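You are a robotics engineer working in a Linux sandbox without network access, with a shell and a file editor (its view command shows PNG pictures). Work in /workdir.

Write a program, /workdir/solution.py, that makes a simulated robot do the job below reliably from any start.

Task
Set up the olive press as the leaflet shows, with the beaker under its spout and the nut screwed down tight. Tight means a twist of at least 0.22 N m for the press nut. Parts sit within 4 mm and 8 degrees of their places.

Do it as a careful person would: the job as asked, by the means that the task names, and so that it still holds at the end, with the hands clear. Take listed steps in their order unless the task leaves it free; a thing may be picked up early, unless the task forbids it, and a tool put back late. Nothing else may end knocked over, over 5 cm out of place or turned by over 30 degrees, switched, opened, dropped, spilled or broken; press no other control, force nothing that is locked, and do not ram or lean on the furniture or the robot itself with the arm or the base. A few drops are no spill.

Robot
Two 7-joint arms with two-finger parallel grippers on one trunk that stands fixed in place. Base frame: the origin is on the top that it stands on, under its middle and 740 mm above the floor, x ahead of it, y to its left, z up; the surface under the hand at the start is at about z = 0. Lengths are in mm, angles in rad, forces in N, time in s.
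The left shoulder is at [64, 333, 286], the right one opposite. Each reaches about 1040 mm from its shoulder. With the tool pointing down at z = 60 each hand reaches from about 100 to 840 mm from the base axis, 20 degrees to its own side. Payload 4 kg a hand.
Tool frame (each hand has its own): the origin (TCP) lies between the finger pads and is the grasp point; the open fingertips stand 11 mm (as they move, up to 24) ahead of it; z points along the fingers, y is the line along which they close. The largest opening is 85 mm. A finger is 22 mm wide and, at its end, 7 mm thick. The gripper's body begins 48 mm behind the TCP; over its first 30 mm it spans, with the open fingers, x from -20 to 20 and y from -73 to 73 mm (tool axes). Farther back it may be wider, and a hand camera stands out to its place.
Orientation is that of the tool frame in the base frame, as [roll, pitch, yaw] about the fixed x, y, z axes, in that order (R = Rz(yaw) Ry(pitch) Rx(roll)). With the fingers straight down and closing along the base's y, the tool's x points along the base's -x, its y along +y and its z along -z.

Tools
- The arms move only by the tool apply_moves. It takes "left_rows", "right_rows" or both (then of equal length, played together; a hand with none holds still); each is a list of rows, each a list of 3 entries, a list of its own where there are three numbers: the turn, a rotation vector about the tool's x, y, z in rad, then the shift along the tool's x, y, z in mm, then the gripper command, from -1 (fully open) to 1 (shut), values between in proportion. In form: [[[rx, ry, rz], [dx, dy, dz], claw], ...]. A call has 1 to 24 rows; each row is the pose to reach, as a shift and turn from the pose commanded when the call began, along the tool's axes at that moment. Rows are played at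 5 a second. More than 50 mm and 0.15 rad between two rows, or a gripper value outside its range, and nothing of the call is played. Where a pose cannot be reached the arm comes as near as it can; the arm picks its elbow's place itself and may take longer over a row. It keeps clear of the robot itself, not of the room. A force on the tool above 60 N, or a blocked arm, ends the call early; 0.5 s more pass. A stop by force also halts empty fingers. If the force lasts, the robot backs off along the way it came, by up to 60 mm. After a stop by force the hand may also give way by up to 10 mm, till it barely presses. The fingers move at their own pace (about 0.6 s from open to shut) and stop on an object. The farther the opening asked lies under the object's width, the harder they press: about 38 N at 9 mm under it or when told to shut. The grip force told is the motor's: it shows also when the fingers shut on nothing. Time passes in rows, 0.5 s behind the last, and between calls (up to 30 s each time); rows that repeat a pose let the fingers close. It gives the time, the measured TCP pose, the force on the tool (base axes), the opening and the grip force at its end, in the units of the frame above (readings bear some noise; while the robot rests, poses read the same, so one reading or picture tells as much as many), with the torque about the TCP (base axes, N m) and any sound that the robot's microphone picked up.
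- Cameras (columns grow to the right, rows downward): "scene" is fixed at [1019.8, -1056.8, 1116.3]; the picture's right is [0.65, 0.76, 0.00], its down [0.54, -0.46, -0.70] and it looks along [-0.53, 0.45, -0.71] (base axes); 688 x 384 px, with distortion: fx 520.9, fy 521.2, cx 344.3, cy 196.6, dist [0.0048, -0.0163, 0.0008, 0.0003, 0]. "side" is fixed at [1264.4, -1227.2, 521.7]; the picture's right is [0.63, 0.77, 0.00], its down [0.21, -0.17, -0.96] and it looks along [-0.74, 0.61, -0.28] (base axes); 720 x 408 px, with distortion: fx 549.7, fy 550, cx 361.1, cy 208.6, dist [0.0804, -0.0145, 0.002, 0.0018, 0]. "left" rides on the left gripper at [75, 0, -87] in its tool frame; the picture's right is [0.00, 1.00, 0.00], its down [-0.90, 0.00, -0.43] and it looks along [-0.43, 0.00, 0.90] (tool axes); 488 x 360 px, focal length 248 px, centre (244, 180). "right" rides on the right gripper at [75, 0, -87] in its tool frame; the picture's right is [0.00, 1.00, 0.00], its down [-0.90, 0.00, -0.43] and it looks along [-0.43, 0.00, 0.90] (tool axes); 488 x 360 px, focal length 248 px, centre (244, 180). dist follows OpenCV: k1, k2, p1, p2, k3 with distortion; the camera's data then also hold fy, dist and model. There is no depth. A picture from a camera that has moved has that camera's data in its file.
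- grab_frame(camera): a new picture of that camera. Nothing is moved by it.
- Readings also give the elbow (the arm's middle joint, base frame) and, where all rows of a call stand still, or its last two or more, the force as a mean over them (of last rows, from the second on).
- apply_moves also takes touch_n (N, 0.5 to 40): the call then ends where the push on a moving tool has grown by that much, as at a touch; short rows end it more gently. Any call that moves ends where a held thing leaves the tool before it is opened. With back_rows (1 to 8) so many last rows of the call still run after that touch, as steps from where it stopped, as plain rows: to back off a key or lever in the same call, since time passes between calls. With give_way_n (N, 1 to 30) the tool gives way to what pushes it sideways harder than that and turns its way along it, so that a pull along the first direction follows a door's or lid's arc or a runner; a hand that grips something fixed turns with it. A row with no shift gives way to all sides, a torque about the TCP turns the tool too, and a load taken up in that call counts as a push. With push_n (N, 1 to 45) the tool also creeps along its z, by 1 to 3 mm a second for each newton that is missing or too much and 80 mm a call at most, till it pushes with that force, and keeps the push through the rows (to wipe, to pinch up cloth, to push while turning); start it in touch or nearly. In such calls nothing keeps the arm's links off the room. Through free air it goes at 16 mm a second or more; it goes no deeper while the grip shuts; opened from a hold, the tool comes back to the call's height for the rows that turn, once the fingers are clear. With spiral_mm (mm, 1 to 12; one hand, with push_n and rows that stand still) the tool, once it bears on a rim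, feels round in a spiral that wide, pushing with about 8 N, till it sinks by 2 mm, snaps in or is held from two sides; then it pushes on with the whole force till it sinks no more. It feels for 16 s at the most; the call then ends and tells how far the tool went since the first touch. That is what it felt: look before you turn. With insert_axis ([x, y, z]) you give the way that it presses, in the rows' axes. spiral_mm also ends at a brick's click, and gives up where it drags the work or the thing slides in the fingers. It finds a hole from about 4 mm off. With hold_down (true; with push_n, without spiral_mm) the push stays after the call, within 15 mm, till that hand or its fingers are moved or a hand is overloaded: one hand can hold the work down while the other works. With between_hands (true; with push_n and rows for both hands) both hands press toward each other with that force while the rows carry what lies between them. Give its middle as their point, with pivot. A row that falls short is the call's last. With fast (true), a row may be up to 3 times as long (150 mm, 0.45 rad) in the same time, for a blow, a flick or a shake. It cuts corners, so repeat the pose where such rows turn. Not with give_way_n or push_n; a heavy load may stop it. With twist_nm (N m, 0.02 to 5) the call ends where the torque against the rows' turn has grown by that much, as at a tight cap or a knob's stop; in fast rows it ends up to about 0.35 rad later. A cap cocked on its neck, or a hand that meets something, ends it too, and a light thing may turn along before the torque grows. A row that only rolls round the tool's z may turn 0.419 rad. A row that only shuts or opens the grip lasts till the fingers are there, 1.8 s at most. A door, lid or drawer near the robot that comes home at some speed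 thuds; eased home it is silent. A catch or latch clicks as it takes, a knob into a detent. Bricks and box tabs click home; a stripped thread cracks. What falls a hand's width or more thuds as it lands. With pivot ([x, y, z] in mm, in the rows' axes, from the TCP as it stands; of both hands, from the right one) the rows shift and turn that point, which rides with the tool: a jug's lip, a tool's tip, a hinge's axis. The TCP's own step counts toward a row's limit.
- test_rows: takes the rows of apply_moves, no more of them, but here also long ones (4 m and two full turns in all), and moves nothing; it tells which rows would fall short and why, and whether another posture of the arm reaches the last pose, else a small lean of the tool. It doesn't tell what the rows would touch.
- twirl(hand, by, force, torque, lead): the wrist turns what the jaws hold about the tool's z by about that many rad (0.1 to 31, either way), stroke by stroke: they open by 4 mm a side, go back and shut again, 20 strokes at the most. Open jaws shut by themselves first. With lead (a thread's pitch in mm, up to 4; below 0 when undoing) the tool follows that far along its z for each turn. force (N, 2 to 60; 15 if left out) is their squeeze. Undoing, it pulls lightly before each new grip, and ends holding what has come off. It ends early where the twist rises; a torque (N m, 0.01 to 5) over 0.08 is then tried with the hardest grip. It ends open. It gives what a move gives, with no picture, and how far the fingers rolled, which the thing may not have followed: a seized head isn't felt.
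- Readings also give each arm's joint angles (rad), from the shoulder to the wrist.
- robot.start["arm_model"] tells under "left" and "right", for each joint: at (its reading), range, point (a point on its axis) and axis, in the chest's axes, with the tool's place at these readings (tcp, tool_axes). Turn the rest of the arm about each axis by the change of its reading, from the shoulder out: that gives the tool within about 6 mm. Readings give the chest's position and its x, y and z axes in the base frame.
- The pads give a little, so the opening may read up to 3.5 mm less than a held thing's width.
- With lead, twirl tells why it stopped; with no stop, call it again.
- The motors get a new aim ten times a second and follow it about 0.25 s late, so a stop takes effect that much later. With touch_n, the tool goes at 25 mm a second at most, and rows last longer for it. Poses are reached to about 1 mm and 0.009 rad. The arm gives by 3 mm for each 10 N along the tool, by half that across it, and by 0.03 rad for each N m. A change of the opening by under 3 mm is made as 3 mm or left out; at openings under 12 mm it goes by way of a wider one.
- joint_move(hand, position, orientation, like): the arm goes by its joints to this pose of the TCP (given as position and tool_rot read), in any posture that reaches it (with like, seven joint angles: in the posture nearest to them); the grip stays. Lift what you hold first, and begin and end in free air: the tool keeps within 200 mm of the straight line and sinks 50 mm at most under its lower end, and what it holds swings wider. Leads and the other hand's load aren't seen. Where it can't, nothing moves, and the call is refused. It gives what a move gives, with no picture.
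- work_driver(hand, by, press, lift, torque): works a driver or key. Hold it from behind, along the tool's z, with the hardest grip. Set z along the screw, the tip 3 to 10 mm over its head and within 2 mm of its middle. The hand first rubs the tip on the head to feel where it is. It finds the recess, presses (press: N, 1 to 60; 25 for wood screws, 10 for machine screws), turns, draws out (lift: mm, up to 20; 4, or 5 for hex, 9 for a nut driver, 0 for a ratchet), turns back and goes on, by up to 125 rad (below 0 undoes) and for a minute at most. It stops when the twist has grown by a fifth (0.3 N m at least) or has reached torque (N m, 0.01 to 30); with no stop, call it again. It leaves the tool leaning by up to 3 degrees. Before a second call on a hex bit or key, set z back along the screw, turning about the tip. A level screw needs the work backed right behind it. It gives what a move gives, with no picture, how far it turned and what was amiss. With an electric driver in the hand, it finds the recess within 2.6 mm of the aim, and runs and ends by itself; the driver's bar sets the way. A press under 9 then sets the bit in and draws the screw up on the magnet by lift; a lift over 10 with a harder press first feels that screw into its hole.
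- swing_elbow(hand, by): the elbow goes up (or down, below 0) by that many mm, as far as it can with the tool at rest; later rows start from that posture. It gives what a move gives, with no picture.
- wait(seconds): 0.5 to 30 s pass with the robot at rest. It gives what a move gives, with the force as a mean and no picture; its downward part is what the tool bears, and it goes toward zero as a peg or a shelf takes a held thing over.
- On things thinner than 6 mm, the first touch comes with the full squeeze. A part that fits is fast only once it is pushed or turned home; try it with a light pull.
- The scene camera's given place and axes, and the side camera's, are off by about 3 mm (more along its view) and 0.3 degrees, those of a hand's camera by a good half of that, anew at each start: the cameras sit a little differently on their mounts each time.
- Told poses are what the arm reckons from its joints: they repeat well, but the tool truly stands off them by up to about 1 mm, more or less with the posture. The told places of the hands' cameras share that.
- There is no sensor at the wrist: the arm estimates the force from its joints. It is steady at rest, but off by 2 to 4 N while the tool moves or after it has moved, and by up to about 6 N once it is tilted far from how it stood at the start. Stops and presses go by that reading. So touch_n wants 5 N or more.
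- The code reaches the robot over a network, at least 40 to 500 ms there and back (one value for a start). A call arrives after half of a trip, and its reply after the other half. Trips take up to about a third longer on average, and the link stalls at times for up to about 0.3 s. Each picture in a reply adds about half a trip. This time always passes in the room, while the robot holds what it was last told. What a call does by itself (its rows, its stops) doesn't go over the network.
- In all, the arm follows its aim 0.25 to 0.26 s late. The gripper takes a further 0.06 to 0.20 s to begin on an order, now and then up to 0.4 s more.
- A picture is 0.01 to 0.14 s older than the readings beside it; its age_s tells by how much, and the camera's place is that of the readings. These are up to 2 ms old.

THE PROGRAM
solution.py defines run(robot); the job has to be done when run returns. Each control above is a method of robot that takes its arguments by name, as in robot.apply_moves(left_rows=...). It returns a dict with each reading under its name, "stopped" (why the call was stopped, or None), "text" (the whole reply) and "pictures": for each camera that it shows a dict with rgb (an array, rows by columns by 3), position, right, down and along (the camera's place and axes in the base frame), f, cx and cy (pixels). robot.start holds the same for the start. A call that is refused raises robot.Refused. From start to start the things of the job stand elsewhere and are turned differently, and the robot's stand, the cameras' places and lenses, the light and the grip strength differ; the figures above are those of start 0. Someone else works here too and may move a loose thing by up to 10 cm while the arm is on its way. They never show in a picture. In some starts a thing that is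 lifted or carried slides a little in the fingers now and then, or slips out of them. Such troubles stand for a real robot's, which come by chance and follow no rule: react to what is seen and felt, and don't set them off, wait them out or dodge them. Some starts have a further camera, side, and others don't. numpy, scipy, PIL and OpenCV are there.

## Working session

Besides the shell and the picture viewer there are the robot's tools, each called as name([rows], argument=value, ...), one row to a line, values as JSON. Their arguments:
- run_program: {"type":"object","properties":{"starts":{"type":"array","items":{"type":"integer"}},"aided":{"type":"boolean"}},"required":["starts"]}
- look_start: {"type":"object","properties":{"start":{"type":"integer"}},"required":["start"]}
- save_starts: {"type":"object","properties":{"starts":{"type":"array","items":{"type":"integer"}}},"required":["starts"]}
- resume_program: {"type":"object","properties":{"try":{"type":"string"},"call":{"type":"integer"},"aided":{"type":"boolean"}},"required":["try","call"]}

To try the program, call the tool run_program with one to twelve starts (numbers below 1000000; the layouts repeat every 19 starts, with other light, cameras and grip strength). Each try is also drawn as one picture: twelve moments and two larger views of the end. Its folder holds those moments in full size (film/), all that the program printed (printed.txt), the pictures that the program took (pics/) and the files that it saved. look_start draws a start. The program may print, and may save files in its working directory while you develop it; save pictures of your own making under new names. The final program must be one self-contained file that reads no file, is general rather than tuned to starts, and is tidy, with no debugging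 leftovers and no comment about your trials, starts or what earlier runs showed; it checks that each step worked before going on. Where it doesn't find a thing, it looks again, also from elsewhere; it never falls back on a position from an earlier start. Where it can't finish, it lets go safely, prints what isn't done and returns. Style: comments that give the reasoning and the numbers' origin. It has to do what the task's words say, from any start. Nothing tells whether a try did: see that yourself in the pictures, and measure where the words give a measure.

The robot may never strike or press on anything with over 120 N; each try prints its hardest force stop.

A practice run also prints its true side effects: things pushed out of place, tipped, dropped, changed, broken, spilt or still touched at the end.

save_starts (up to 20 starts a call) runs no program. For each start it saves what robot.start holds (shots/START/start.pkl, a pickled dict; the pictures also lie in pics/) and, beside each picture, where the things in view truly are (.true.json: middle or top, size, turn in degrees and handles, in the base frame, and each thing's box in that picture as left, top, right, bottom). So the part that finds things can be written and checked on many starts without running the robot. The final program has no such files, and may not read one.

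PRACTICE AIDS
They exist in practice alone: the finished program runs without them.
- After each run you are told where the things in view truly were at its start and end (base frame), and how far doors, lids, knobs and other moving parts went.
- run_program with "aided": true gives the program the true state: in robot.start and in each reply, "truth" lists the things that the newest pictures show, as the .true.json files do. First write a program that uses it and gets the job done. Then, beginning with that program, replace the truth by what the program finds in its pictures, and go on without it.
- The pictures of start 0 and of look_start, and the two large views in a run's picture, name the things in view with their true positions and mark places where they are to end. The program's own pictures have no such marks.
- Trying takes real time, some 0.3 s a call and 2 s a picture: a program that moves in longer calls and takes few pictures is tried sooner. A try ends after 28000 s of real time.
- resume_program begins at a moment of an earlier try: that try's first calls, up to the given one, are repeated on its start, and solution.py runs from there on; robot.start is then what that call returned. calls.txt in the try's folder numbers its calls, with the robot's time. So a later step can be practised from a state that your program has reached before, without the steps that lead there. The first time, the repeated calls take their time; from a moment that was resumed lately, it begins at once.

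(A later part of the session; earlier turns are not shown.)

View /workdir/v/a.png

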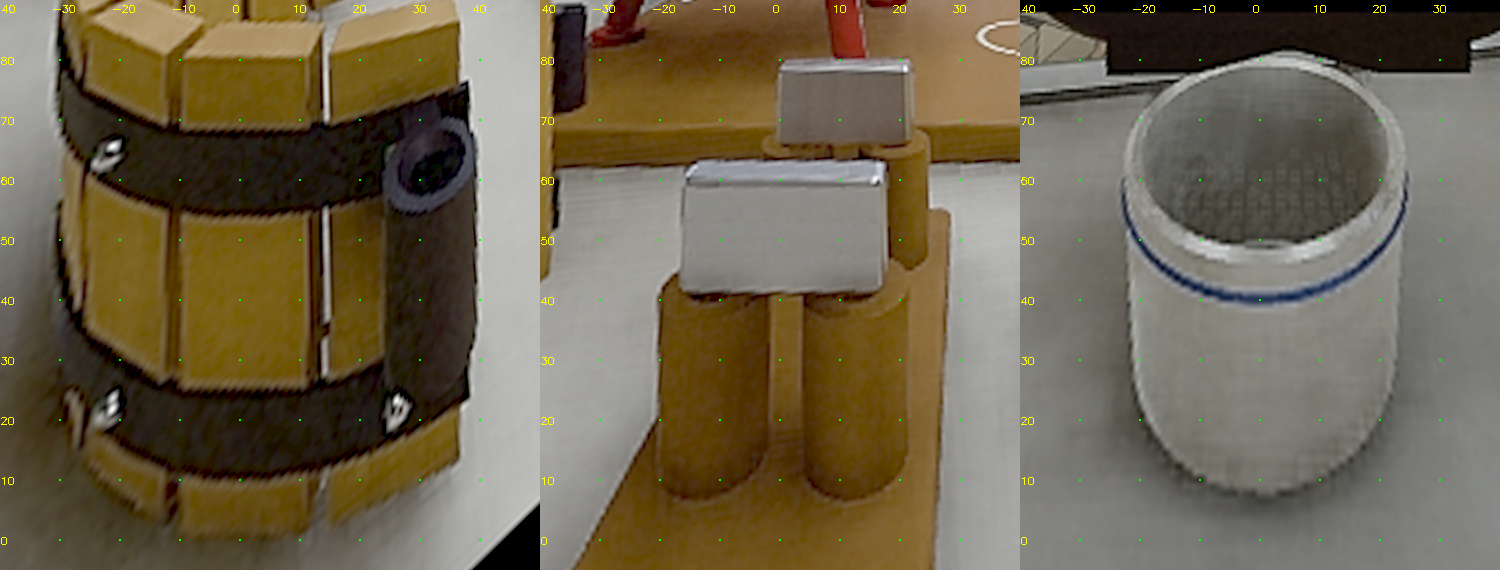

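```bash
cd /workdir; ls; ls dev runs shots; cat dev/eng.py; cat dev/base0.py
```

```text
dev
pics
runs
shots
solution.py
start0
v
dev:
base0.py
cam.py
eng.py
meas.pkl
meas.py
mont.py
p7.png
p8.png
pressd.pkl
pressd.py
rect.py
showm.py
stats.py
zoom.py

runs:
002_start0
003_start0
004_start0

shots:
0
1
10
11
12
13
14
15
16
17
18
2
3
4
5
6
7
8
9
# measuring engine (development only)
import numpy as np, cv2, json
from scipy.spatial.transform import Rotation as Rot
from scipy.optimize import least_squares
def pose(x=0,y=0,z=0,yaw=0,R=None):
    T=np.eye(4);T[:3,3]=x,y,z
    T[:3,:3]=Rot.from_euler('z',yaw,degrees=True).as_matrix() if R is None else R
    return T
def tw(v):
    return pose(*v[:3],R=Rot.from_rotvec(v[3:6]).as_matrix())
def ap(T,X): return X@T[:3,:3].T+T[:3,3]
def prism(poly,z0,z1,T=np.eye(4),c=None):
    P=np.array(poly,float);n=len(P);c=P.mean(0) if c is None else c
    V=np.vstack([np.c_[P,np.full(n,z0)],np.c_[P,np.full(n,z1)],[[*c,z0],[*c,z1]]])
    i=np.arange(n);j=(i+1)%n
    F=np.vstack([np.c_[i,j,j+n],np.c_[i,j+n,i+n],np.c_[j,i,np.full(n,2*n)],np.c_[i+n,j+n,np.full(n,2*n+1)]])
    return ap(T,V),F
def box(x0,x1,y0,y1,z0,z1,T=np.eye(4)):
    return prism([(x0,y0),(x1,y0),(x1,y1),(x0,y1)],z0,z1,T)
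def lathe(prof,n=48,T=np.eye(4)):
    P=np.array(prof,float);m=len(P);a=np.arange(n)*2*np.pi/n
    r=np.maximum(P[:,0],1e-3)*(1+(np.pi/n)**2/3)
    V=np.stack([np.outer(r,np.cos(a)),np.outer(r,np.sin(a)),np.outer(P[:,1],np.ones(n))],-1).reshape(-1,3)
    k,i=np.mgrid[:m,:n].reshape(2,-1);K=(k+1)%m;j=(i+1)%n
    F=np.vstack([np.c_[k*n+i,k*n+j,K*n+j],np.c_[k*n+i,K*n+j,K*n+i]])
    return ap(T,V),F
def tube(r0,r1,z0,z1,n=32,T=np.eye(4)): return lathe([(r0,z0),(r1,z0),(r1,z1),(r0,z1)],n,T)
def join(parts):
    o=np.cumsum([0]+[len(v) for v,f in parts])
    return np.vstack([v for v,f in parts]),np.vstack([f+k for (v,f),k in zip(parts,o)])
def edges(F):
    d={}
    for t,f in enumerate(F):
        for a,b in ((f[0],f[1]),(f[1],f[2]),(f[2],f[0])): d.setdefault((min(a,b),max(a,b)),[]).append(t)
    return np.array([(*k,*v) for k,v in d.items() if len(v)==2])
CAMT=pose(75,0,-87,R=np.array([[0,1,0],[-.9018,0,-.4322],[-.4322,0,.9018]]).T)
CAMT[:3,:3]=Rot.from_matrix(CAMT[:3,:3]).as_matrix()
def loadp(path):
    p=json.load(open(path.replace('.png','.json')))
    R=Rot.from_matrix(np.array([p['right'],p['down'],p['along']]).T).as_matrix()
    rgb=cv2.imread(path)[:,:,::-1].copy()
    return dict(T=pose(*p['position'],R=R),rgb=rgb,f=p['f'],c=np.array([p['cx']-.5,p['cy']-.5]),im=cv2.GaussianBlur(np.sqrt(rgb.astype(np.float32))*16,(0,0),.6),name=path.split('/')[-1][:-4])
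def prj(p,C): return C[:,:2]/C[:,2:]*p['f']+p['c']
def samples(p,C,F,E,step=2.5,sharp=.75):
    """C vertices in the camera frame -> (a,b,t) of visible edge samples"""
    N=np.cross(C[F[:,1]]-C[F[:,0]],C[F[:,2]]-C[F[:,0]]);N/=np.linalg.norm(N,axis=1,keepdims=True)+1e-12
    fr=(N*C[F[:,0]]).sum(1)<0
    f1,f2=fr[E[:,2]],fr[E[:,3]]
    k=((f1!=f2)|(f1&f2&((N[E[:,2]]*N[E[:,3]]).sum(1)<sharp)))&(C[E[:,0],2]>20)&(C[E[:,1],2]>20)
    E=E[k];U=prj(p,C);L=np.linalg.norm(U[E[:,0]]-U[E[:,1]],axis=1);cs=np.cumsum(L)
    s=np.arange(step/2,cs[-1],step);e=np.searchsorted(cs,s);t=1-(cs[e]-s)/L[e]
    a,b=E[e,0],E[e,1];X=C[a]+(C[b]-C[a])*t[:,None];u=prj(p,X)
    k=(u[:,0]>3)&(u[:,0]<484)&(u[:,1]>3)&(u[:,1]<356)
    a,b,t,X,u=a[k],b[k],t[k],X[k],u[k]
    G=F[fr];A,B,D=C[G[:,0]],C[G[:,1]],C[G[:,2]]
    hit=(X@np.cross(A,B).T<=0)&(X@np.cross(B,D).T<=0)&(X@np.cross(D,A).T<=0)&(X@N[fr].T<(N[fr]*A).sum(1)-.15)
    k=~hit.any(1)
    a,b,t,u=a[k],b[k],t[k],u[k]
    d=U[b]-U[a];n=np.c_[d[:,1],-d[:,0]];n/=np.linalg.norm(n,axis=1,keepdims=True)
    return a,b,t,u,n
def search(p,u,n,rng,thr=4):
    s=np.arange(-rng-1,rng+1.01,.5)
    tang=np.c_[-n[:,1],n[:,0]]
    pr=0
    for o in (-1,0,1):
        q=((u+o*tang)[:,None]+n[:,None]*s[None,:,None]).astype(np.float32)
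        pr=pr+cv2.remap(p['im'],q[...,0],q[...,1],cv2.INTER_CUBIC,borderMode=cv2.BORDER_REPLICATE)/3
    g=np.linalg.norm(pr[:,2:]-pr[:,:-2],axis=2);s=s[1:-1]
    c=g[:,1:-1];pk=(c>=g[:,:-2])&(c>g[:,2:])&(c>thr)
    sc=np.where(pk,np.sqrt(c)*np.exp(-.5*(s[1:-1]/(rng*.7))**2),0);i=sc.argmax(1);r=np.arange(len(u))
    l,m,h=g[r,i],g[r,i+1],g[r,i+2]
    off=s[i+1]+.5*.5*(l-h)/np.minimum(l-2*m+h,-1e-6)
    return off,sc[r,i]>0,m
FM=np.zeros((360,488),np.uint8)
cv2.fillPoly(FM,[np.array([(125,211),(162,211),(166,250),(140,330),(350,330),(322,250),(326,211),(364,211),(420,270),(488,280),(488,360),(0,360),(0,280),(70,270)])],1)
def free(u):
    q=u.round().astype(int);return FM[q[:,1],q[:,0]]==0
import numpy as np, cv2, pickle, json
from scipy.spatial.transform import Rotation as Rot
def down(yaw):
    # tool x along base direction yaw (deg)
    c,s=np.cos(np.radians(yaw)),np.sin(np.radians(yaw))
    return np.array([[c,s,0],[s,-c,0],[0,0,-1.]])
class H:
    def __init__(s,robot,name):
        s.robot=robot;s.n=name;s.r=robot.start;s.g=-1.
    @property
    def p(s): return np.array(s.r[s.n+'_position'])
    @property
    def R(s): return Rot.from_euler('xyz',s.r[s.n+'_tool_rot']).as_matrix()
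    def go(s,p=None,R=None,g=None,step=45,**kw):
        p0,R0=s.p,s.R
        p=p0 if p is None else np.array(p,float);R=R0 if R is None else R
        if g is not None: s.g=g
        d=R0.T@(p-p0);w=Rot.from_matrix(R0.T@R).as_rotvec()
        n=int(max(1,np.ceil(np.linalg.norm(d)/step),np.ceil(np.linalg.norm(w)/.14)))
        if n>24:
            s.go(p0+(p-p0)/2,R0@Rot.from_rotvec(w/2).as_matrix(),step=step,**kw);return s.go(p,R,step=step,**kw)
        rows=[[(w*(i+1)/n).tolist(),(d*(i+1)/n).tolist(),s.g] for i in range(n)]
        s.r=s.robot.apply_moves(**{s.n+'_rows':rows},**kw)
        print(s.n,'go',np.round(p,1),'->',s.p,'rot err',round(np.linalg.norm(Rot.from_matrix(s.R.T@R).as_rotvec()),3),s.r['stopped'],s.r[s.n+'_joint angles'],list(s.r.get('pictures',{})))
        return s.r
    def jm(s,p,R,**kw):
        try:
            s.r=s.robot.joint_move(hand=s.n,position=list(map(float,p)),orientation=Rot.from_matrix(R).as_euler('xyz').tolist(),**kw)
            print('jm',s.p,s.r['stopped'],s.r[s.n+'_joint angles']);return True
        except s.robot.Refused as e:
            print('refused',e);return False
    def snap(s,name):
        r=s.robot.grab_frame(camera=s.n);p=r['pictures'][s.n]
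        cv2.imwrite(name+'.png',p['rgb'][:,:,::-1])
        json.dump({k:(v.tolist() if hasattr(v,'tolist') else v) for k,v in p.items() if k!='rgb'},open(name+'.json','w'))
        return r
CAM=np.array([75,0,-87.])
```

```bash
cd /workdir; cat dev/meas.py; cat dev/mont.py; cat dev/zoom.py; cat solution.py; ls shots/0 shots/0/pics; cat shots/0/pics/*right*.json | head -c 5000
```

```text
from eng import *
from zoom import zoom
import sys,pickle
D='../runs/003_start0/'
def m_block(q): return [box(-42,42,-12,12,0,24)]
def m_disc(q): return [lathe([(q['d_hole'],0),(38,0),(38,q['d_t']),(q['d_hub'],q['d_t']),(q['d_hub'],18),(q['d_hole'],18)])]
def m_plate(q):
    R,g,w,h,h2,w2=q['p_R'],q['p_g'],q['p_nw'],q['p_nh'],q['p_nh2'],q['p_nw2']
    a0=np.arcsin(g/R);a=np.linspace(-np.pi/2+a0,np.pi/2-a0,25)
    poly=[(R*np.cos(t),R*np.sin(t)) for t in a]+[(g,w),(h,w),(h2,w2),(h2,-w2),(h,-w),(g,-w)]
    return [prism(poly,0,q['p_t'],c=(14,0)),box(q['f_0'],q['f_1'],-q['f_w'],q['f_w'],q['p_t'],32)]
RX=lambda z:pose(0,0,z,R=Rot.from_euler('y',90,degrees=True).as_matrix())
def m_nut(q):
    o=[tube(q['n_hole'],q['n_hub'],0,22)]
    for s in (0,180):
        a=np.radians(np.linspace(-90+np.degrees(np.arccos(q['n_bar']/q['n_ball']))*0+35,90,8));r=q['n_ball'];c=q['n_c']
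        o.append(lathe([(0,16),(q['n_bar'],16),(q['n_bar'],c+r*np.sin(a[0]))]+[(r*np.cos(t),c+r*np.sin(t)) for t in a[1:]],16,pose(yaw=s)@RX(q['n_z'])))
    return o
def m_basket(q):
    o=[]
    for i in range(9):
        o.append(box(q['b_in'],q['b_out'],-q['b_w'],q['b_w'],0,80,pose(yaw=(i-4)*q['b_p'])))
    for s in (1,-1): o.append(tube(q['l_in'],q['l_out'],q['l_0'],q['l_1'],20,pose(q['l_x'],s*q['l_y'])))
    return o
def m_rest(q):
    o=[box(-26,26,-50,50,0,q['r_t'])]
    for s in (1,-1):
        o.append(box(-17,17,s*28-4,s*28+4,q['s_0'],60))
        for t in (1,-1): o.append(tube(q['r_in'],q['r_out'],q['r_t'],40,20,pose(t*q['r_x'],s*28)))
    return o
def m_mat(q):
    a,b,r=q['m_in'],q['m_out'],q['m_r']
    t=np.radians([0,30,60,90]);c,s=np.cos(t),np.sin(t);h=23
    P=list(zip(b-r+r*s,r-r*c))+list(zip(b-r+r*c,h-r+r*s))+list(zip(a+r-r*s,h-r+r*c))+list(zip(a+r-r*c,r-r*s))
    return [lathe(P)]
def m_beaker(q): return [lathe([(0,0),(q['k_b']-3,0),(q['k_b'],3),(q['k_o'],46),(q['k_i'],46),(q['k_i']-1,4),(0,4)])]
def m_press(q):
    o=[box(q['B_0'],q['B_1'],-q['B_w'],q['B_w'],0,q['B_t'])]
    o.append(lathe([(0,q['T_0']),(q['T_R'],q['T_0']),(q['T_R'],q['T_2']),(q['T_r'],q['T_2']),(q['T_r'],q['T_1']),(0,q['T_1'])],64))
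    o.append(lathe([(0,q['T_1']),(q['S_r'],q['T_1']),(q['S_r'],q['S_c']),(q['S_r2'],q['S_t']),(0,q['S_t'])],20))
    o.append(tube(q['R_0'],q['R_1'],q['B_t'],q['B_t']+.2,32,pose(q['R_x'])))
    o.append(box(q['T_R']-1,q['P_x'],-q['P_w'],q['P_w'],q['P_0'],q['P_1']))
    for a in (0,180,q['U_a'],-q['U_a'],180+q['U_a'],180-q['U_a']):
        o.append(box(q['U_0'],q['U_1'],-q['U_w'],q['U_w'],q['T_1'],q['U_t'],pose(yaw=a)))
    for s in (1,-1): o.append(box(-q['V_x'],q['V_x'],s*q['V_y']-q['V_w'],s*q['V_y']+q['V_w'],q['T_1'],q['V_t']))
    return o
Q=dict(d_hole=7.5,d_t=6,d_hub=16,p_R=61,p_g=2,p_nw=9,p_nh=7,p_nh2=11,p_nw2=4,p_t=10,f_0=22,f_1=46,f_w=4,n_hole=7,n_hub=17,n_bar=4.5,n_ball=7.5,n_c=58.5,n_z=12,
 b_in=63,b_out=71,b_w=10,b_p=19,l_in=5,l_out=8,l_0=32,l_1=66,l_x=11,l_y=81,r_t=10,s_0=40,r_in=4,r_out=9,r_x=11,m_in=20,m_out=57,m_r=3,k_b=26,k_o=28,k_i=24.5,
 B_0=-100,B_1=185,B_w=100,B_t=12,T_0=60,T_1=66,T_2=72,T_R=94,T_r=90,S_r=6.5,S_c=204,S_r2=4.5,S_t=210,R_0=30,R_1=33,R_x=127,P_x=116,P_w=12,P_0=60,P_1=68,U_a=55,U_0=75,U_1=80,U_w=6,U_t=72,V_x=1.5,V_y=70,V_w=6,V_t=72)
Q.update(B_0=-100,B_1=185,B_w=105,B_t=14,T_0=70,T_1=76,T_2=82,T_R=93,T_r=90,S_r=7,S_c=211,S_r2=5,S_t=216,R_0=31,R_1=34,R_x=127,P_x=116,P_w=12,P_0=68,P_1=77,U_a=55,U_0=76,U_1=82,U_w=6,U_t=81,V_x=2,V_y=69,V_w=6,V_t=81,l_in=5,l_out=7.5,l_0=38,l_1=68,l_x=12,l_y=82,b_in=64,b_out=72,b_p=19.4,p_g=1,p_t=11,f_0=25,f_1=49,n_z=13,m_in=21)
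RP='mat0 mat90 mat180 mat270 stap0 stap90 stap180 stap270 bask0 bask90 bask180 bask270 disc0 disc180 beak0 beak180 discside stapside stapside2 baskside baskside2'.split()
LP='press0 press180 press270 spindle pressside2 plate0 plate90 plate180 plate270 nut0 nut90 nut180 plateside baskside3 block0 block180'.split()
OBJ=[(m_mat,[412,-502.1,0],'mat0 mat90 mat180 mat270 stap90'),(m_rest,[298.9,-502.9,-1.7],'stap0 stap90 stap180 stap270 stapside stapside2 mat0'),
 (m_basket,[210.2,-533.7,168.3],'bask0 bask90 bask180 bask270 baskside2 stapside2'),(m_disc,[282.2,-730.3,0],'disc0 disc180 discside stap90 bask180'),(m_beaker,[155.6,-734.4,0],'beak0 beak180 disc0'),
 (m_press,[244.7,-300.2,0],'press0 press180 press270 spindle pressside2 baskside stapside'),
 (m_plate,[494,68,180],'plate0 plate90 plate180 plate270 plateside'),(m_nut,[291,111,30],'nut0 nut90 nut180 plate0'),
 (m_block,[320,36,0],'block0 block180 nut0 nut90 press0'),(m_block,[259,-23,-18],'block0 block180 nut90 press0'),(m_block,[293,-98,11],'block0 block180 press0 press180'),(m_block,[261,-149,0],'block0 block180 press0 press180')]
if __name__=='__main__':
  P={n:loadp(D+n+'.png') for n in RP+LP};names=list(P);keys=list(Q)
  x0=np.r_[np.zeros(12),np.zeros(6*len(names)),np.ravel([o[1] for o in OBJ]),[Q[k] for k in keys]]
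  sig=np.r_[[3,3,3,.003,.003,.003]*2,[.5,.5,.5,.001,.001,.001]*len(names),[3,3,3]*len(OBJ),[3]*len(keys)]
  i1=12+6*len(names);i2=i1+3*len(OBJ)
  def camT(x,n):
      k=0 if n in RP else 6;j=12+6*names.index(n)
      return P[n]['T']@tw(x[k:k+6])@tw(x[j:j+6])
  def verts(x,i):
      V,F=join(OBJ[i][0](dict(zip(keys,x[i2:]))));a=x[i1+3*i:i1+3*i+3]
      return ap(pose(a[0],a[1],0,a[2]),V),F
  EE=[edges(verts(x0,i)[1]) for i in range(len(OBJ))]
  x=x0.copy();xo=pickle.load(open('meas.pkl','rb'))[0];x[:i1]=xo[:i1]
  for it,rng in enumerate([3,2,2,2,1.5,1.5,1.5,1.5,1.5]):
      H=np.diag(1/sig**2);g=(x0-x)/sig**2;st=[];vis={}
      for i,o in enumerate(OBJ):
          V,F=verts(x,i);dV={}
          for j in list(range(i1+3*i,i1+3*i+3))+list(range(i2,len(x))):
              y=x.copy();y[j]+=1e-3;W=verts(y,i)[0]
              if np.abs(W-V).max()>0: dV[j]=W
          for n in o[2].split():
              p=P[n];Ti=np.linalg.inv(camT(x,n));C=ap(Ti,V)
              a,b,t,u,nn=samples(p,C,F,EE[i]);k=free(u);a,b,t,u,nn=a[k],b[k],t[k],u[k],nn[k]
              vis[(i,n)]=u
              if len(u)<5: print("empty",i,n) if it==0 else 0; continue
              off,ok,m=search(p,u,nn,rng);a,b,t,u,nn,off=[z[ok] for z in (a,b,t,u,nn,off)]
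              def res(W,Ti): return ((prj(p,ap(Ti,W[a]+(W[b]-W[a])*t[:,None]))-u)*nn).sum(1)
              J=np.zeros((len(a),len(x)))
              for j,W in dV.items(): J[:,j]=res(W,Ti)/1e-3
              k=0 if n in RP else 6;jj=12+6*names.index(n)
              for j in list(range(k,k+6))+list(range(jj,jj+6)):
                  y=x.copy();y[j]+=1e-5;J[:,j]=res(V,np.linalg.inv(camT(y,n)))/1e-5
              w=1/(1+(off/(rng*.3))**2)/(rng*.8)**2
              H+=J.T@(J*w[:,None]);g+=J.T@(w*off);st.append(np.median(np.abs(off)))
      x=x+np.linalg.solve(H,g)
  print(np.round(np.mean(st),2));np.set_printoptions(suppress=True,precision=4,linewidth=150)
  print(x[:6],x[6:12]);print(x[i1:i2].reshape(-1,3).round(1).tolist());sd=np.sqrt(np.diag(np.linalg.inv(H)))
  print(', '.join(f'{k}={v:.1f}' for k,v in zip(keys,x[i2:])));print('pose corr rms',x[12:i1].reshape(-1,6).std(0))
  pickle.dump((x,vis,{n:camT(x,n) for n in names}),open('meas.pkl','wb'))
import sys,cv2,numpy as np
# mont.py out cols scale files...
out,cols,sc=sys.argv[1],int(sys.argv[2]),float(sys.argv[3])
ims=[]
for f in sys.argv[4:]:
    i=cv2.imread(f);i=cv2.resize(i,None,fx=sc,fy=sc,interpolation=cv2.INTER_CUBIC if sc>1 else cv2.INTER_AREA)
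    cv2.putText(i,f.split('/')[-1][:-4],(3,14),0,.5,(0,255,255),1);ims.append(i)
h=max(i.shape[0] for i in ims);w=max(i.shape[1] for i in ims)
ims=[cv2.copyMakeBorder(i,0,h-i.shape[0],0,w-i.shape[1],0) for i in ims]
while len(ims)%cols: ims.append(ims[0]*0)
cv2.imwrite(out,np.vstack([np.hstack(ims[i:i+cols]) for i in range(0,len(ims),cols)]))
import cv2,numpy as np
def zoom(rgb,x0,y0,x1,y1,k,gamma=1.0,pts=None,grid=10):
    im=rgb[y0:y1,x0:x1,::-1].astype(np.float32)/255
    im=(np.clip(cv2.resize(im,None,fx=k,fy=k,interpolation=cv2.INTER_CUBIC),0,1)**gamma*255).astype(np.uint8)
    im=np.ascontiguousarray(im)
    if grid:
        for x in range(-(-x0//grid)*grid,x1,grid):
            X=int((x-x0+.5)*k);cv2.line(im,(X,0),(X,6),(0,255,255))
            if x%(2*grid)==0: cv2.putText(im,str(x),(X-10,18),0,.35,(0,255,255))
        for y in range(-(-y0//grid)*grid,y1,grid):
            Y=int((y-y0+.5)*k);cv2.line(im,(0,Y),(6,Y),(0,255,255))
            if y%(2*grid)==0: cv2.putText(im,str(y),(8,Y+4),0,.35,(0,255,255))
    if pts is not None:
        for u,v in pts:
            if np.isfinite(u+v) and abs(u)+abs(v)<5000:
                cv2.circle(im,(int(round(((u-x0+.5)*k-.5)*16)),int(round(((v-y0+.5)*k-.5)*16))),14,(0,255,0),-1,cv2.LINE_AA,4)
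    return im
import numpy as np, cv2, pickle, json
from scipy.spatial.transform import Rotation as Rot
def down(yaw):
    # tool x along base direction yaw (deg)
    c,s=np.cos(np.radians(yaw)),np.sin(np.radians(yaw))
    return np.array([[c,s,0],[s,-c,0],[0,0,-1.]])
class H:
    def __init__(s,robot,name):
        s.robot=robot;s.n=name;s.r=robot.start;s.g=-1.
    @property
    def p(s): return np.array(s.r[s.n+'_position'])
    @property
    def R(s): return Rot.from_euler('xyz',s.r[s.n+'_tool_rot']).as_matrix()
    def go(s,p=None,R=None,g=None,step=45,**kw):
        p0,R0=s.p,s.R
        p=p0 if p is None else np.array(p,float);R=R0 if R is None else R
        if g is not None: s.g=g
        d=R0.T@(p-p0);w=Rot.from_matrix(R0.T@R).as_rotvec()
        n=int(max(1,np.ceil(np.linalg.norm(d)/step),np.ceil(np.linalg.norm(w)/.14)))
        if n>24:
            s.go(p0+(p-p0)/2,R0@Rot.from_rotvec(w/2).as_matrix(),step=step,**kw);return s.go(p,R,step=step,**kw)
        rows=[[(w*(i+1)/n).tolist(),(d*(i+1)/n).tolist(),s.g] for i in range(n)]
        s.r=s.robot.apply_moves(**{s.n+'_rows':rows},**kw)
        pass
        return s.r
    def jm(s,p,R,**kw):
        try:
            s.r=s.robot.joint_move(hand=s.n,position=list(map(float,p)),orientation=Rot.from_matrix(R).as_euler('xyz').tolist(),**kw)
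            print('jm',s.p,s.r['stopped'],s.r[s.n+'_joint angles']);return True
        except s.robot.Refused as e:
            print('refused',e);return False
    def snap(s,name):
        r=s.robot.grab_frame(camera=s.n);p=r['pictures'][s.n]
        cv2.imwrite(name+'.png',p['rgb'][:,:,::-1])
        json.dump({k:(v.tolist() if hasattr(v,'tolist') else v) for k,v in p.items() if k!='rgb'},open(name+'.json','w'))
        return r
CAM=np.array([75,0,-87.])
def run(robot):
    np.set_printoptions(suppress=True,precision=2,linewidth=160)
    r=H(robot,'right');l=H(robot,'left')
    def err(h,cp,cR): return np.r_[h.p-cp,Rot.from_matrix(h.R@cR.T).as_rotvec()*1000]
    cp,cR=r.p,r.R
    def mv(p,R=None,hold=0,step=45,g=-1.,**kw):
        nonlocal cp,cR
        R=cR if R is None else R;p=np.array(p,float)
        d=cR.T@(p-cp);w=Rot.from_matrix(cR.T@R).as_rotvec()
        n=int(max(1,np.ceil(np.linalg.norm(d)/step),np.ceil(np.linalg.norm(w)/.14)))
        rows=[[(w*min(1,(i+1)/n)).tolist(),(d*min(1,(i+1)/n)).tolist(),g] for i in range(n+hold)]
        r.r=robot.apply_moves(right_rows=rows,**kw);cp,cR=p,R
        return err(r,cp,cR)
    for tgt,yaw in (([330,-520,250],100),([380,-600,150],0),([300,-450,260],-60)):
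        t=np.array(tgt,float);R=down(yaw)
        print('big',mv(t,R),r.r['right_wrist_force'])
        r.r=robot.wait(seconds=1);print(' wait',err(r,cp,cR))
        for k in range(3):
            e=err(r,t,R);mv(cp-e[:3],Rot.from_rotvec(-e[3:]/1000).as_matrix()@cR);print(' corr',err(r,t,R))
        off=cp-t
        mv(cp+[0,0,-20],step=4);print(' down20',err(r,t+[0,0,-20],R),r.r['right_wrist_force'])
        mv(cp+[0,0,-10],step=2,touch_n=5);print(' down10',err(r,t+[0,0,-30],R),r.r['right_wrist_force'],r.r['stopped'])
        mv(cp+[2,0,0]);print(' x2',err(r,t+[2,0,-30],R))
        mv(cp+[0,.5,0]);print(' y.5',err(r,t+[2,.5,-30],R))
    for g in (-.5,0,.3,.5,.6,.8,1,.7,.4,0,-1):
        mv(cp,g=g);print('g',g,r.r['right_gripper_width'],r.r['right_grip_force'],r.r['clock'])
    t=robot.test_rows(right_rows=[[[0,0,0],[0,0,100],-1],[[0,0,3],[0,0,100],-1],[[0,0,3],[900,0,100],-1]]);print({k:v for k,v in t.items() if k not in('truth',)})
    t=robot.test_rows(right_rows=[[[0,0,0],[0,0,100],-1]]);print(t)
    l.go([420,100,330]);l.go(R=down(90));l.go([430,30,230],down(90)@Rot.from_euler('y',-60,degrees=True).as_matrix())
    r.go([430,-300,330]);r.go(R=down(0));r.go([430,-130,190])
    def pic(n):
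        l.snap(n);json.dump(dict(p=r.p.tolist(),R=r.R.tolist(),w=r.r['right_gripper_width']),open(n+'_h.json','w'))
    pic('g_side')
    r.go(R=down(-90));pic('g_back85')
    r.go(g=.15);pic('g_back36')
    r.go(g=.8);pic('g_back8')
    r.go([430,-130,130]);r.go(R=down(0));pic('g_side8')
    r.go([430,-200,130]);r.go(R=down(90));pic('g_front8')
shots/0:
pics
start.pkl

shots/0/pics:
000_left.json
000_left.png
000_left.true.json
000_right.json
000_right.png
000_right.true.json
000_scene.json
000_scene.png
000_scene.true.json
000_side.json
000_side.png
000_side.true.json
{"position": [310.5, -448.2, 532.1], "right": [-0.0011, 1.0, 0.0002], "down": [0.9017, 0.0009, 0.4323], "along": [0.4323, 0.0007, -0.9017], "f": 248.5, "cx": 244.0, "cy": 180.0, "age_s": 0.022}{"time_s": 0.0, "things": [{"name": "oil beaker", "centre": [157.0, -734.0, 23.0], "size": [56.0, 56.0, 46.0], "yaw": 96.0, "tilt": 0, "foot_top_z": [0.0, 46.0]}, {"name": "filled press mat", "centre": [412.0, -502.0, 12.0], "size": [114.0, 114.0, 23.0], "yaw": 94.0, "tilt": 0, "foot_top_z": [0.0, 23.0], "box": [190, 87, 245, 144]}, {"name": "filled press mat", "centre": [419.0, -711.0, 12.0], "size": [114.0, 114.0, 23.0], "yaw": 91.0, "tilt": 0, "foot_top_z": [0.0, 23.0], "box": [87, 91, 147, 148]}, {"name": "basket half", "centre": [174.0, -526.0, 40.0], "size": [179.0, 69.0, 80.0], "yaw": 78.0, "tilt": 0, "foot_top_z": [0.0, 80.0], "box": [230, 0, 246, 7]}, {"name": "basket staple", "centre": [299.0, -530.0, 37.0], "size": [8.0, 34.0, 46.0], "yaw": 88.0, "tilt": 0, "foot_top_z": [14.0, 60.0], "box": [193, 44, 200, 66]}, {"name": "half plate", "centre": [450.0, -103.0, 16.0], "size": [122.0, 59.0, 32.0], "yaw": 102.0, "tilt": 0, "foot_top_z": [0.0, 32.0], "box": [373, 118, 433, 152]}, {"name": "basket half", "centre":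 [139.0, -81.0, 40.0], "size": [179.0, 69.0, 80.0], "yaw": 78.0, "tilt": 0, "foot_top_z": [0.0, 80.0]}, {"name": "basket staple", "centre": [301.0, -474.0, 37.0], "size": [8.0, 34.0, 46.0], "yaw": 88.0, "tilt": 0, "foot_top_z": [14.0, 60.0], "box": [226, 45, 231, 67]}, {"name": "half plate", "centre": [463.0, 68.0, 16.0], "size": [122.0, 59.0, 32.0], "yaw": 90.0, "tilt": 0, "foot_top_z": [0.0, 32.0], "box": [445, 125, 488, 153]}, {"name": "press block", "centre": [261.0, -149.0, 12.0], "size": [24.0, 84.0, 24.0], "yaw": 90.0, "tilt": 0, "foot_top_z": [0.0, 24.0], "box": [393, 3, 426, 58]}, {"name": "press block", "centre": [293.0, -98.0, 12.0], "size": [24.0, 84.0, 24.0], "yaw": 101.0, "tilt": 0, "foot_top_z": [0.0, 24.0], "box": [418, 24, 445, 77]}, {"name": "press block", "centre": [259.0, -23.0, 12.0], "size": [24.0, 84.0, 24.0], "yaw": 72.0, "tilt": 0, "foot_top_z": [0.0, 24.0], "box": [453, 2, 488, 57]}, {"name": "press block", "centre": [320.0, 36.0, 12.0], "size": [24.0, 84.0, 24.0], "yaw": 90.0, "tilt": 0, "foot_top_z": [0.0, 24.0], "box": [476, 59, 488, 91]}, {"name": "thrust disc", "centre": [283.0, -729.0, 9.0], "size": [76.0, 76.0, 18.0], "yaw": 103.0, "tilt": 0, "foot_top_z": [0.0, 18.0], "box": [72, 23, 116, 69]}, {"name": "press nut", "centre": [291.0, 111.0, 11.0], "size": [132.0, 34.0, 22.0], "yaw": -150.0, "tilt": 0, "foot_top_z": [0.0, 22.0]}, {"name": "staple rest", "centre": [300.0, -502.0, 20.0], "size": [100.0, 52.0, 40.0], "yaw": 88.0, "tilt": 0, "foot_top_z": [0.0, 40.0], "box": [187, 40, 242, 72]}]}
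```

View /workdir/start0/pics/000_scene.png

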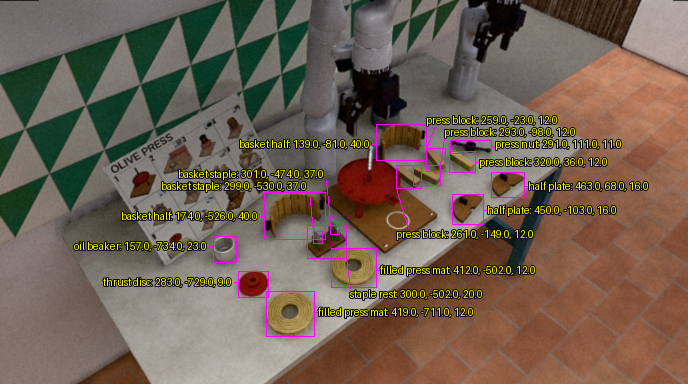

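```bash
cd /workdir; ls runs/002_start0 runs/003_start0 | head -150 | tr '\n' ' '; python3 dev/mont.py v/a.png 4 0.8 runs/003_start0/{mat0,stap0,bask0,disc0,press0,press180,plate0,nut0,block0,stapside,baskside2,pressside2}.png; cat dev/stats.py
```

```text
runs/002_start0: calls.txt film film.png leaf0.json leaf0.png leaf1.json leaf1.png leaf10.json leaf10.png leaf11.json leaf11.png leaf2.json leaf2.png leaf3.json leaf3.png leaf4.json leaf4.png leaf5.json leaf5.png leaf6.json leaf6.png leaf7.json leaf7.png leaf8.json leaf8.png leaf9.json leaf9.png pics printed.txt solution.py  runs/003_start0: bask0.json bask0.png bask180.json bask180.png bask270.json bask270.png bask90.json bask90.png baskside.json baskside.png baskside2.json baskside2.png baskside3.json baskside3.png beak0.json beak0.png beak180.json beak180.png block0.json block0.png block180.json block180.png calls.txt disc0.json disc0.png disc180.json disc180.png discside.json discside.png film film.png mat0.json mat0.png mat180.json mat180.png mat270.json mat270.png mat90.json mat90.png nut0.json nut0.png nut180.json nut180.png nut90.json nut90.png pics plate0.json plate0.png plate180.json plate180.png plate270.json plate270.png plate90.json plate90.png plateside.json plateside.png press0.json press0.png press180.json press180.png press270.json press270.png pressside2.json pressside2.png printed.txt solution.py spindle.json spindle.png stap0.json stap0.png stap180.json stap180.png stap270.json stap270.png stap90.json stap90.png stapside.json stapside.png stapside2.json stapside2.png import json,pickle,glob,numpy as np,collections
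D=collections.defaultdict(list)
for s in range(19):
    T={}
    for f in glob.glob(f'shots/{s}/pics/*.true.json'):
        for t in json.load(open(f))['things']:
            T[(t['name'],tuple(t['centre']))]=t
    d=pickle.load(open(f'shots/{s}/start.pkl','rb'))
    print(s,len(T),d['left_position'],d['left_tool_rot'],d['right_position'],d['right_tool_rot'],list(d['pictures']),d['chest position'],d['pictures']['left']['f'],d['pictures']['right']['f'])
    by=collections.defaultdict(list)
    for t in T.values(): by[t['name']].append(t)
    for n,l in by.items():
        l.sort(key=lambda t:t['centre'][1])
        for i,t in enumerate(l): D[(n,i)].append(t['centre']+[t['yaw']]+t['size'])
for k,v in sorted(D.items()):
    v=np.array(v);print(k,len(v),v.min(0),v.max(0))
```

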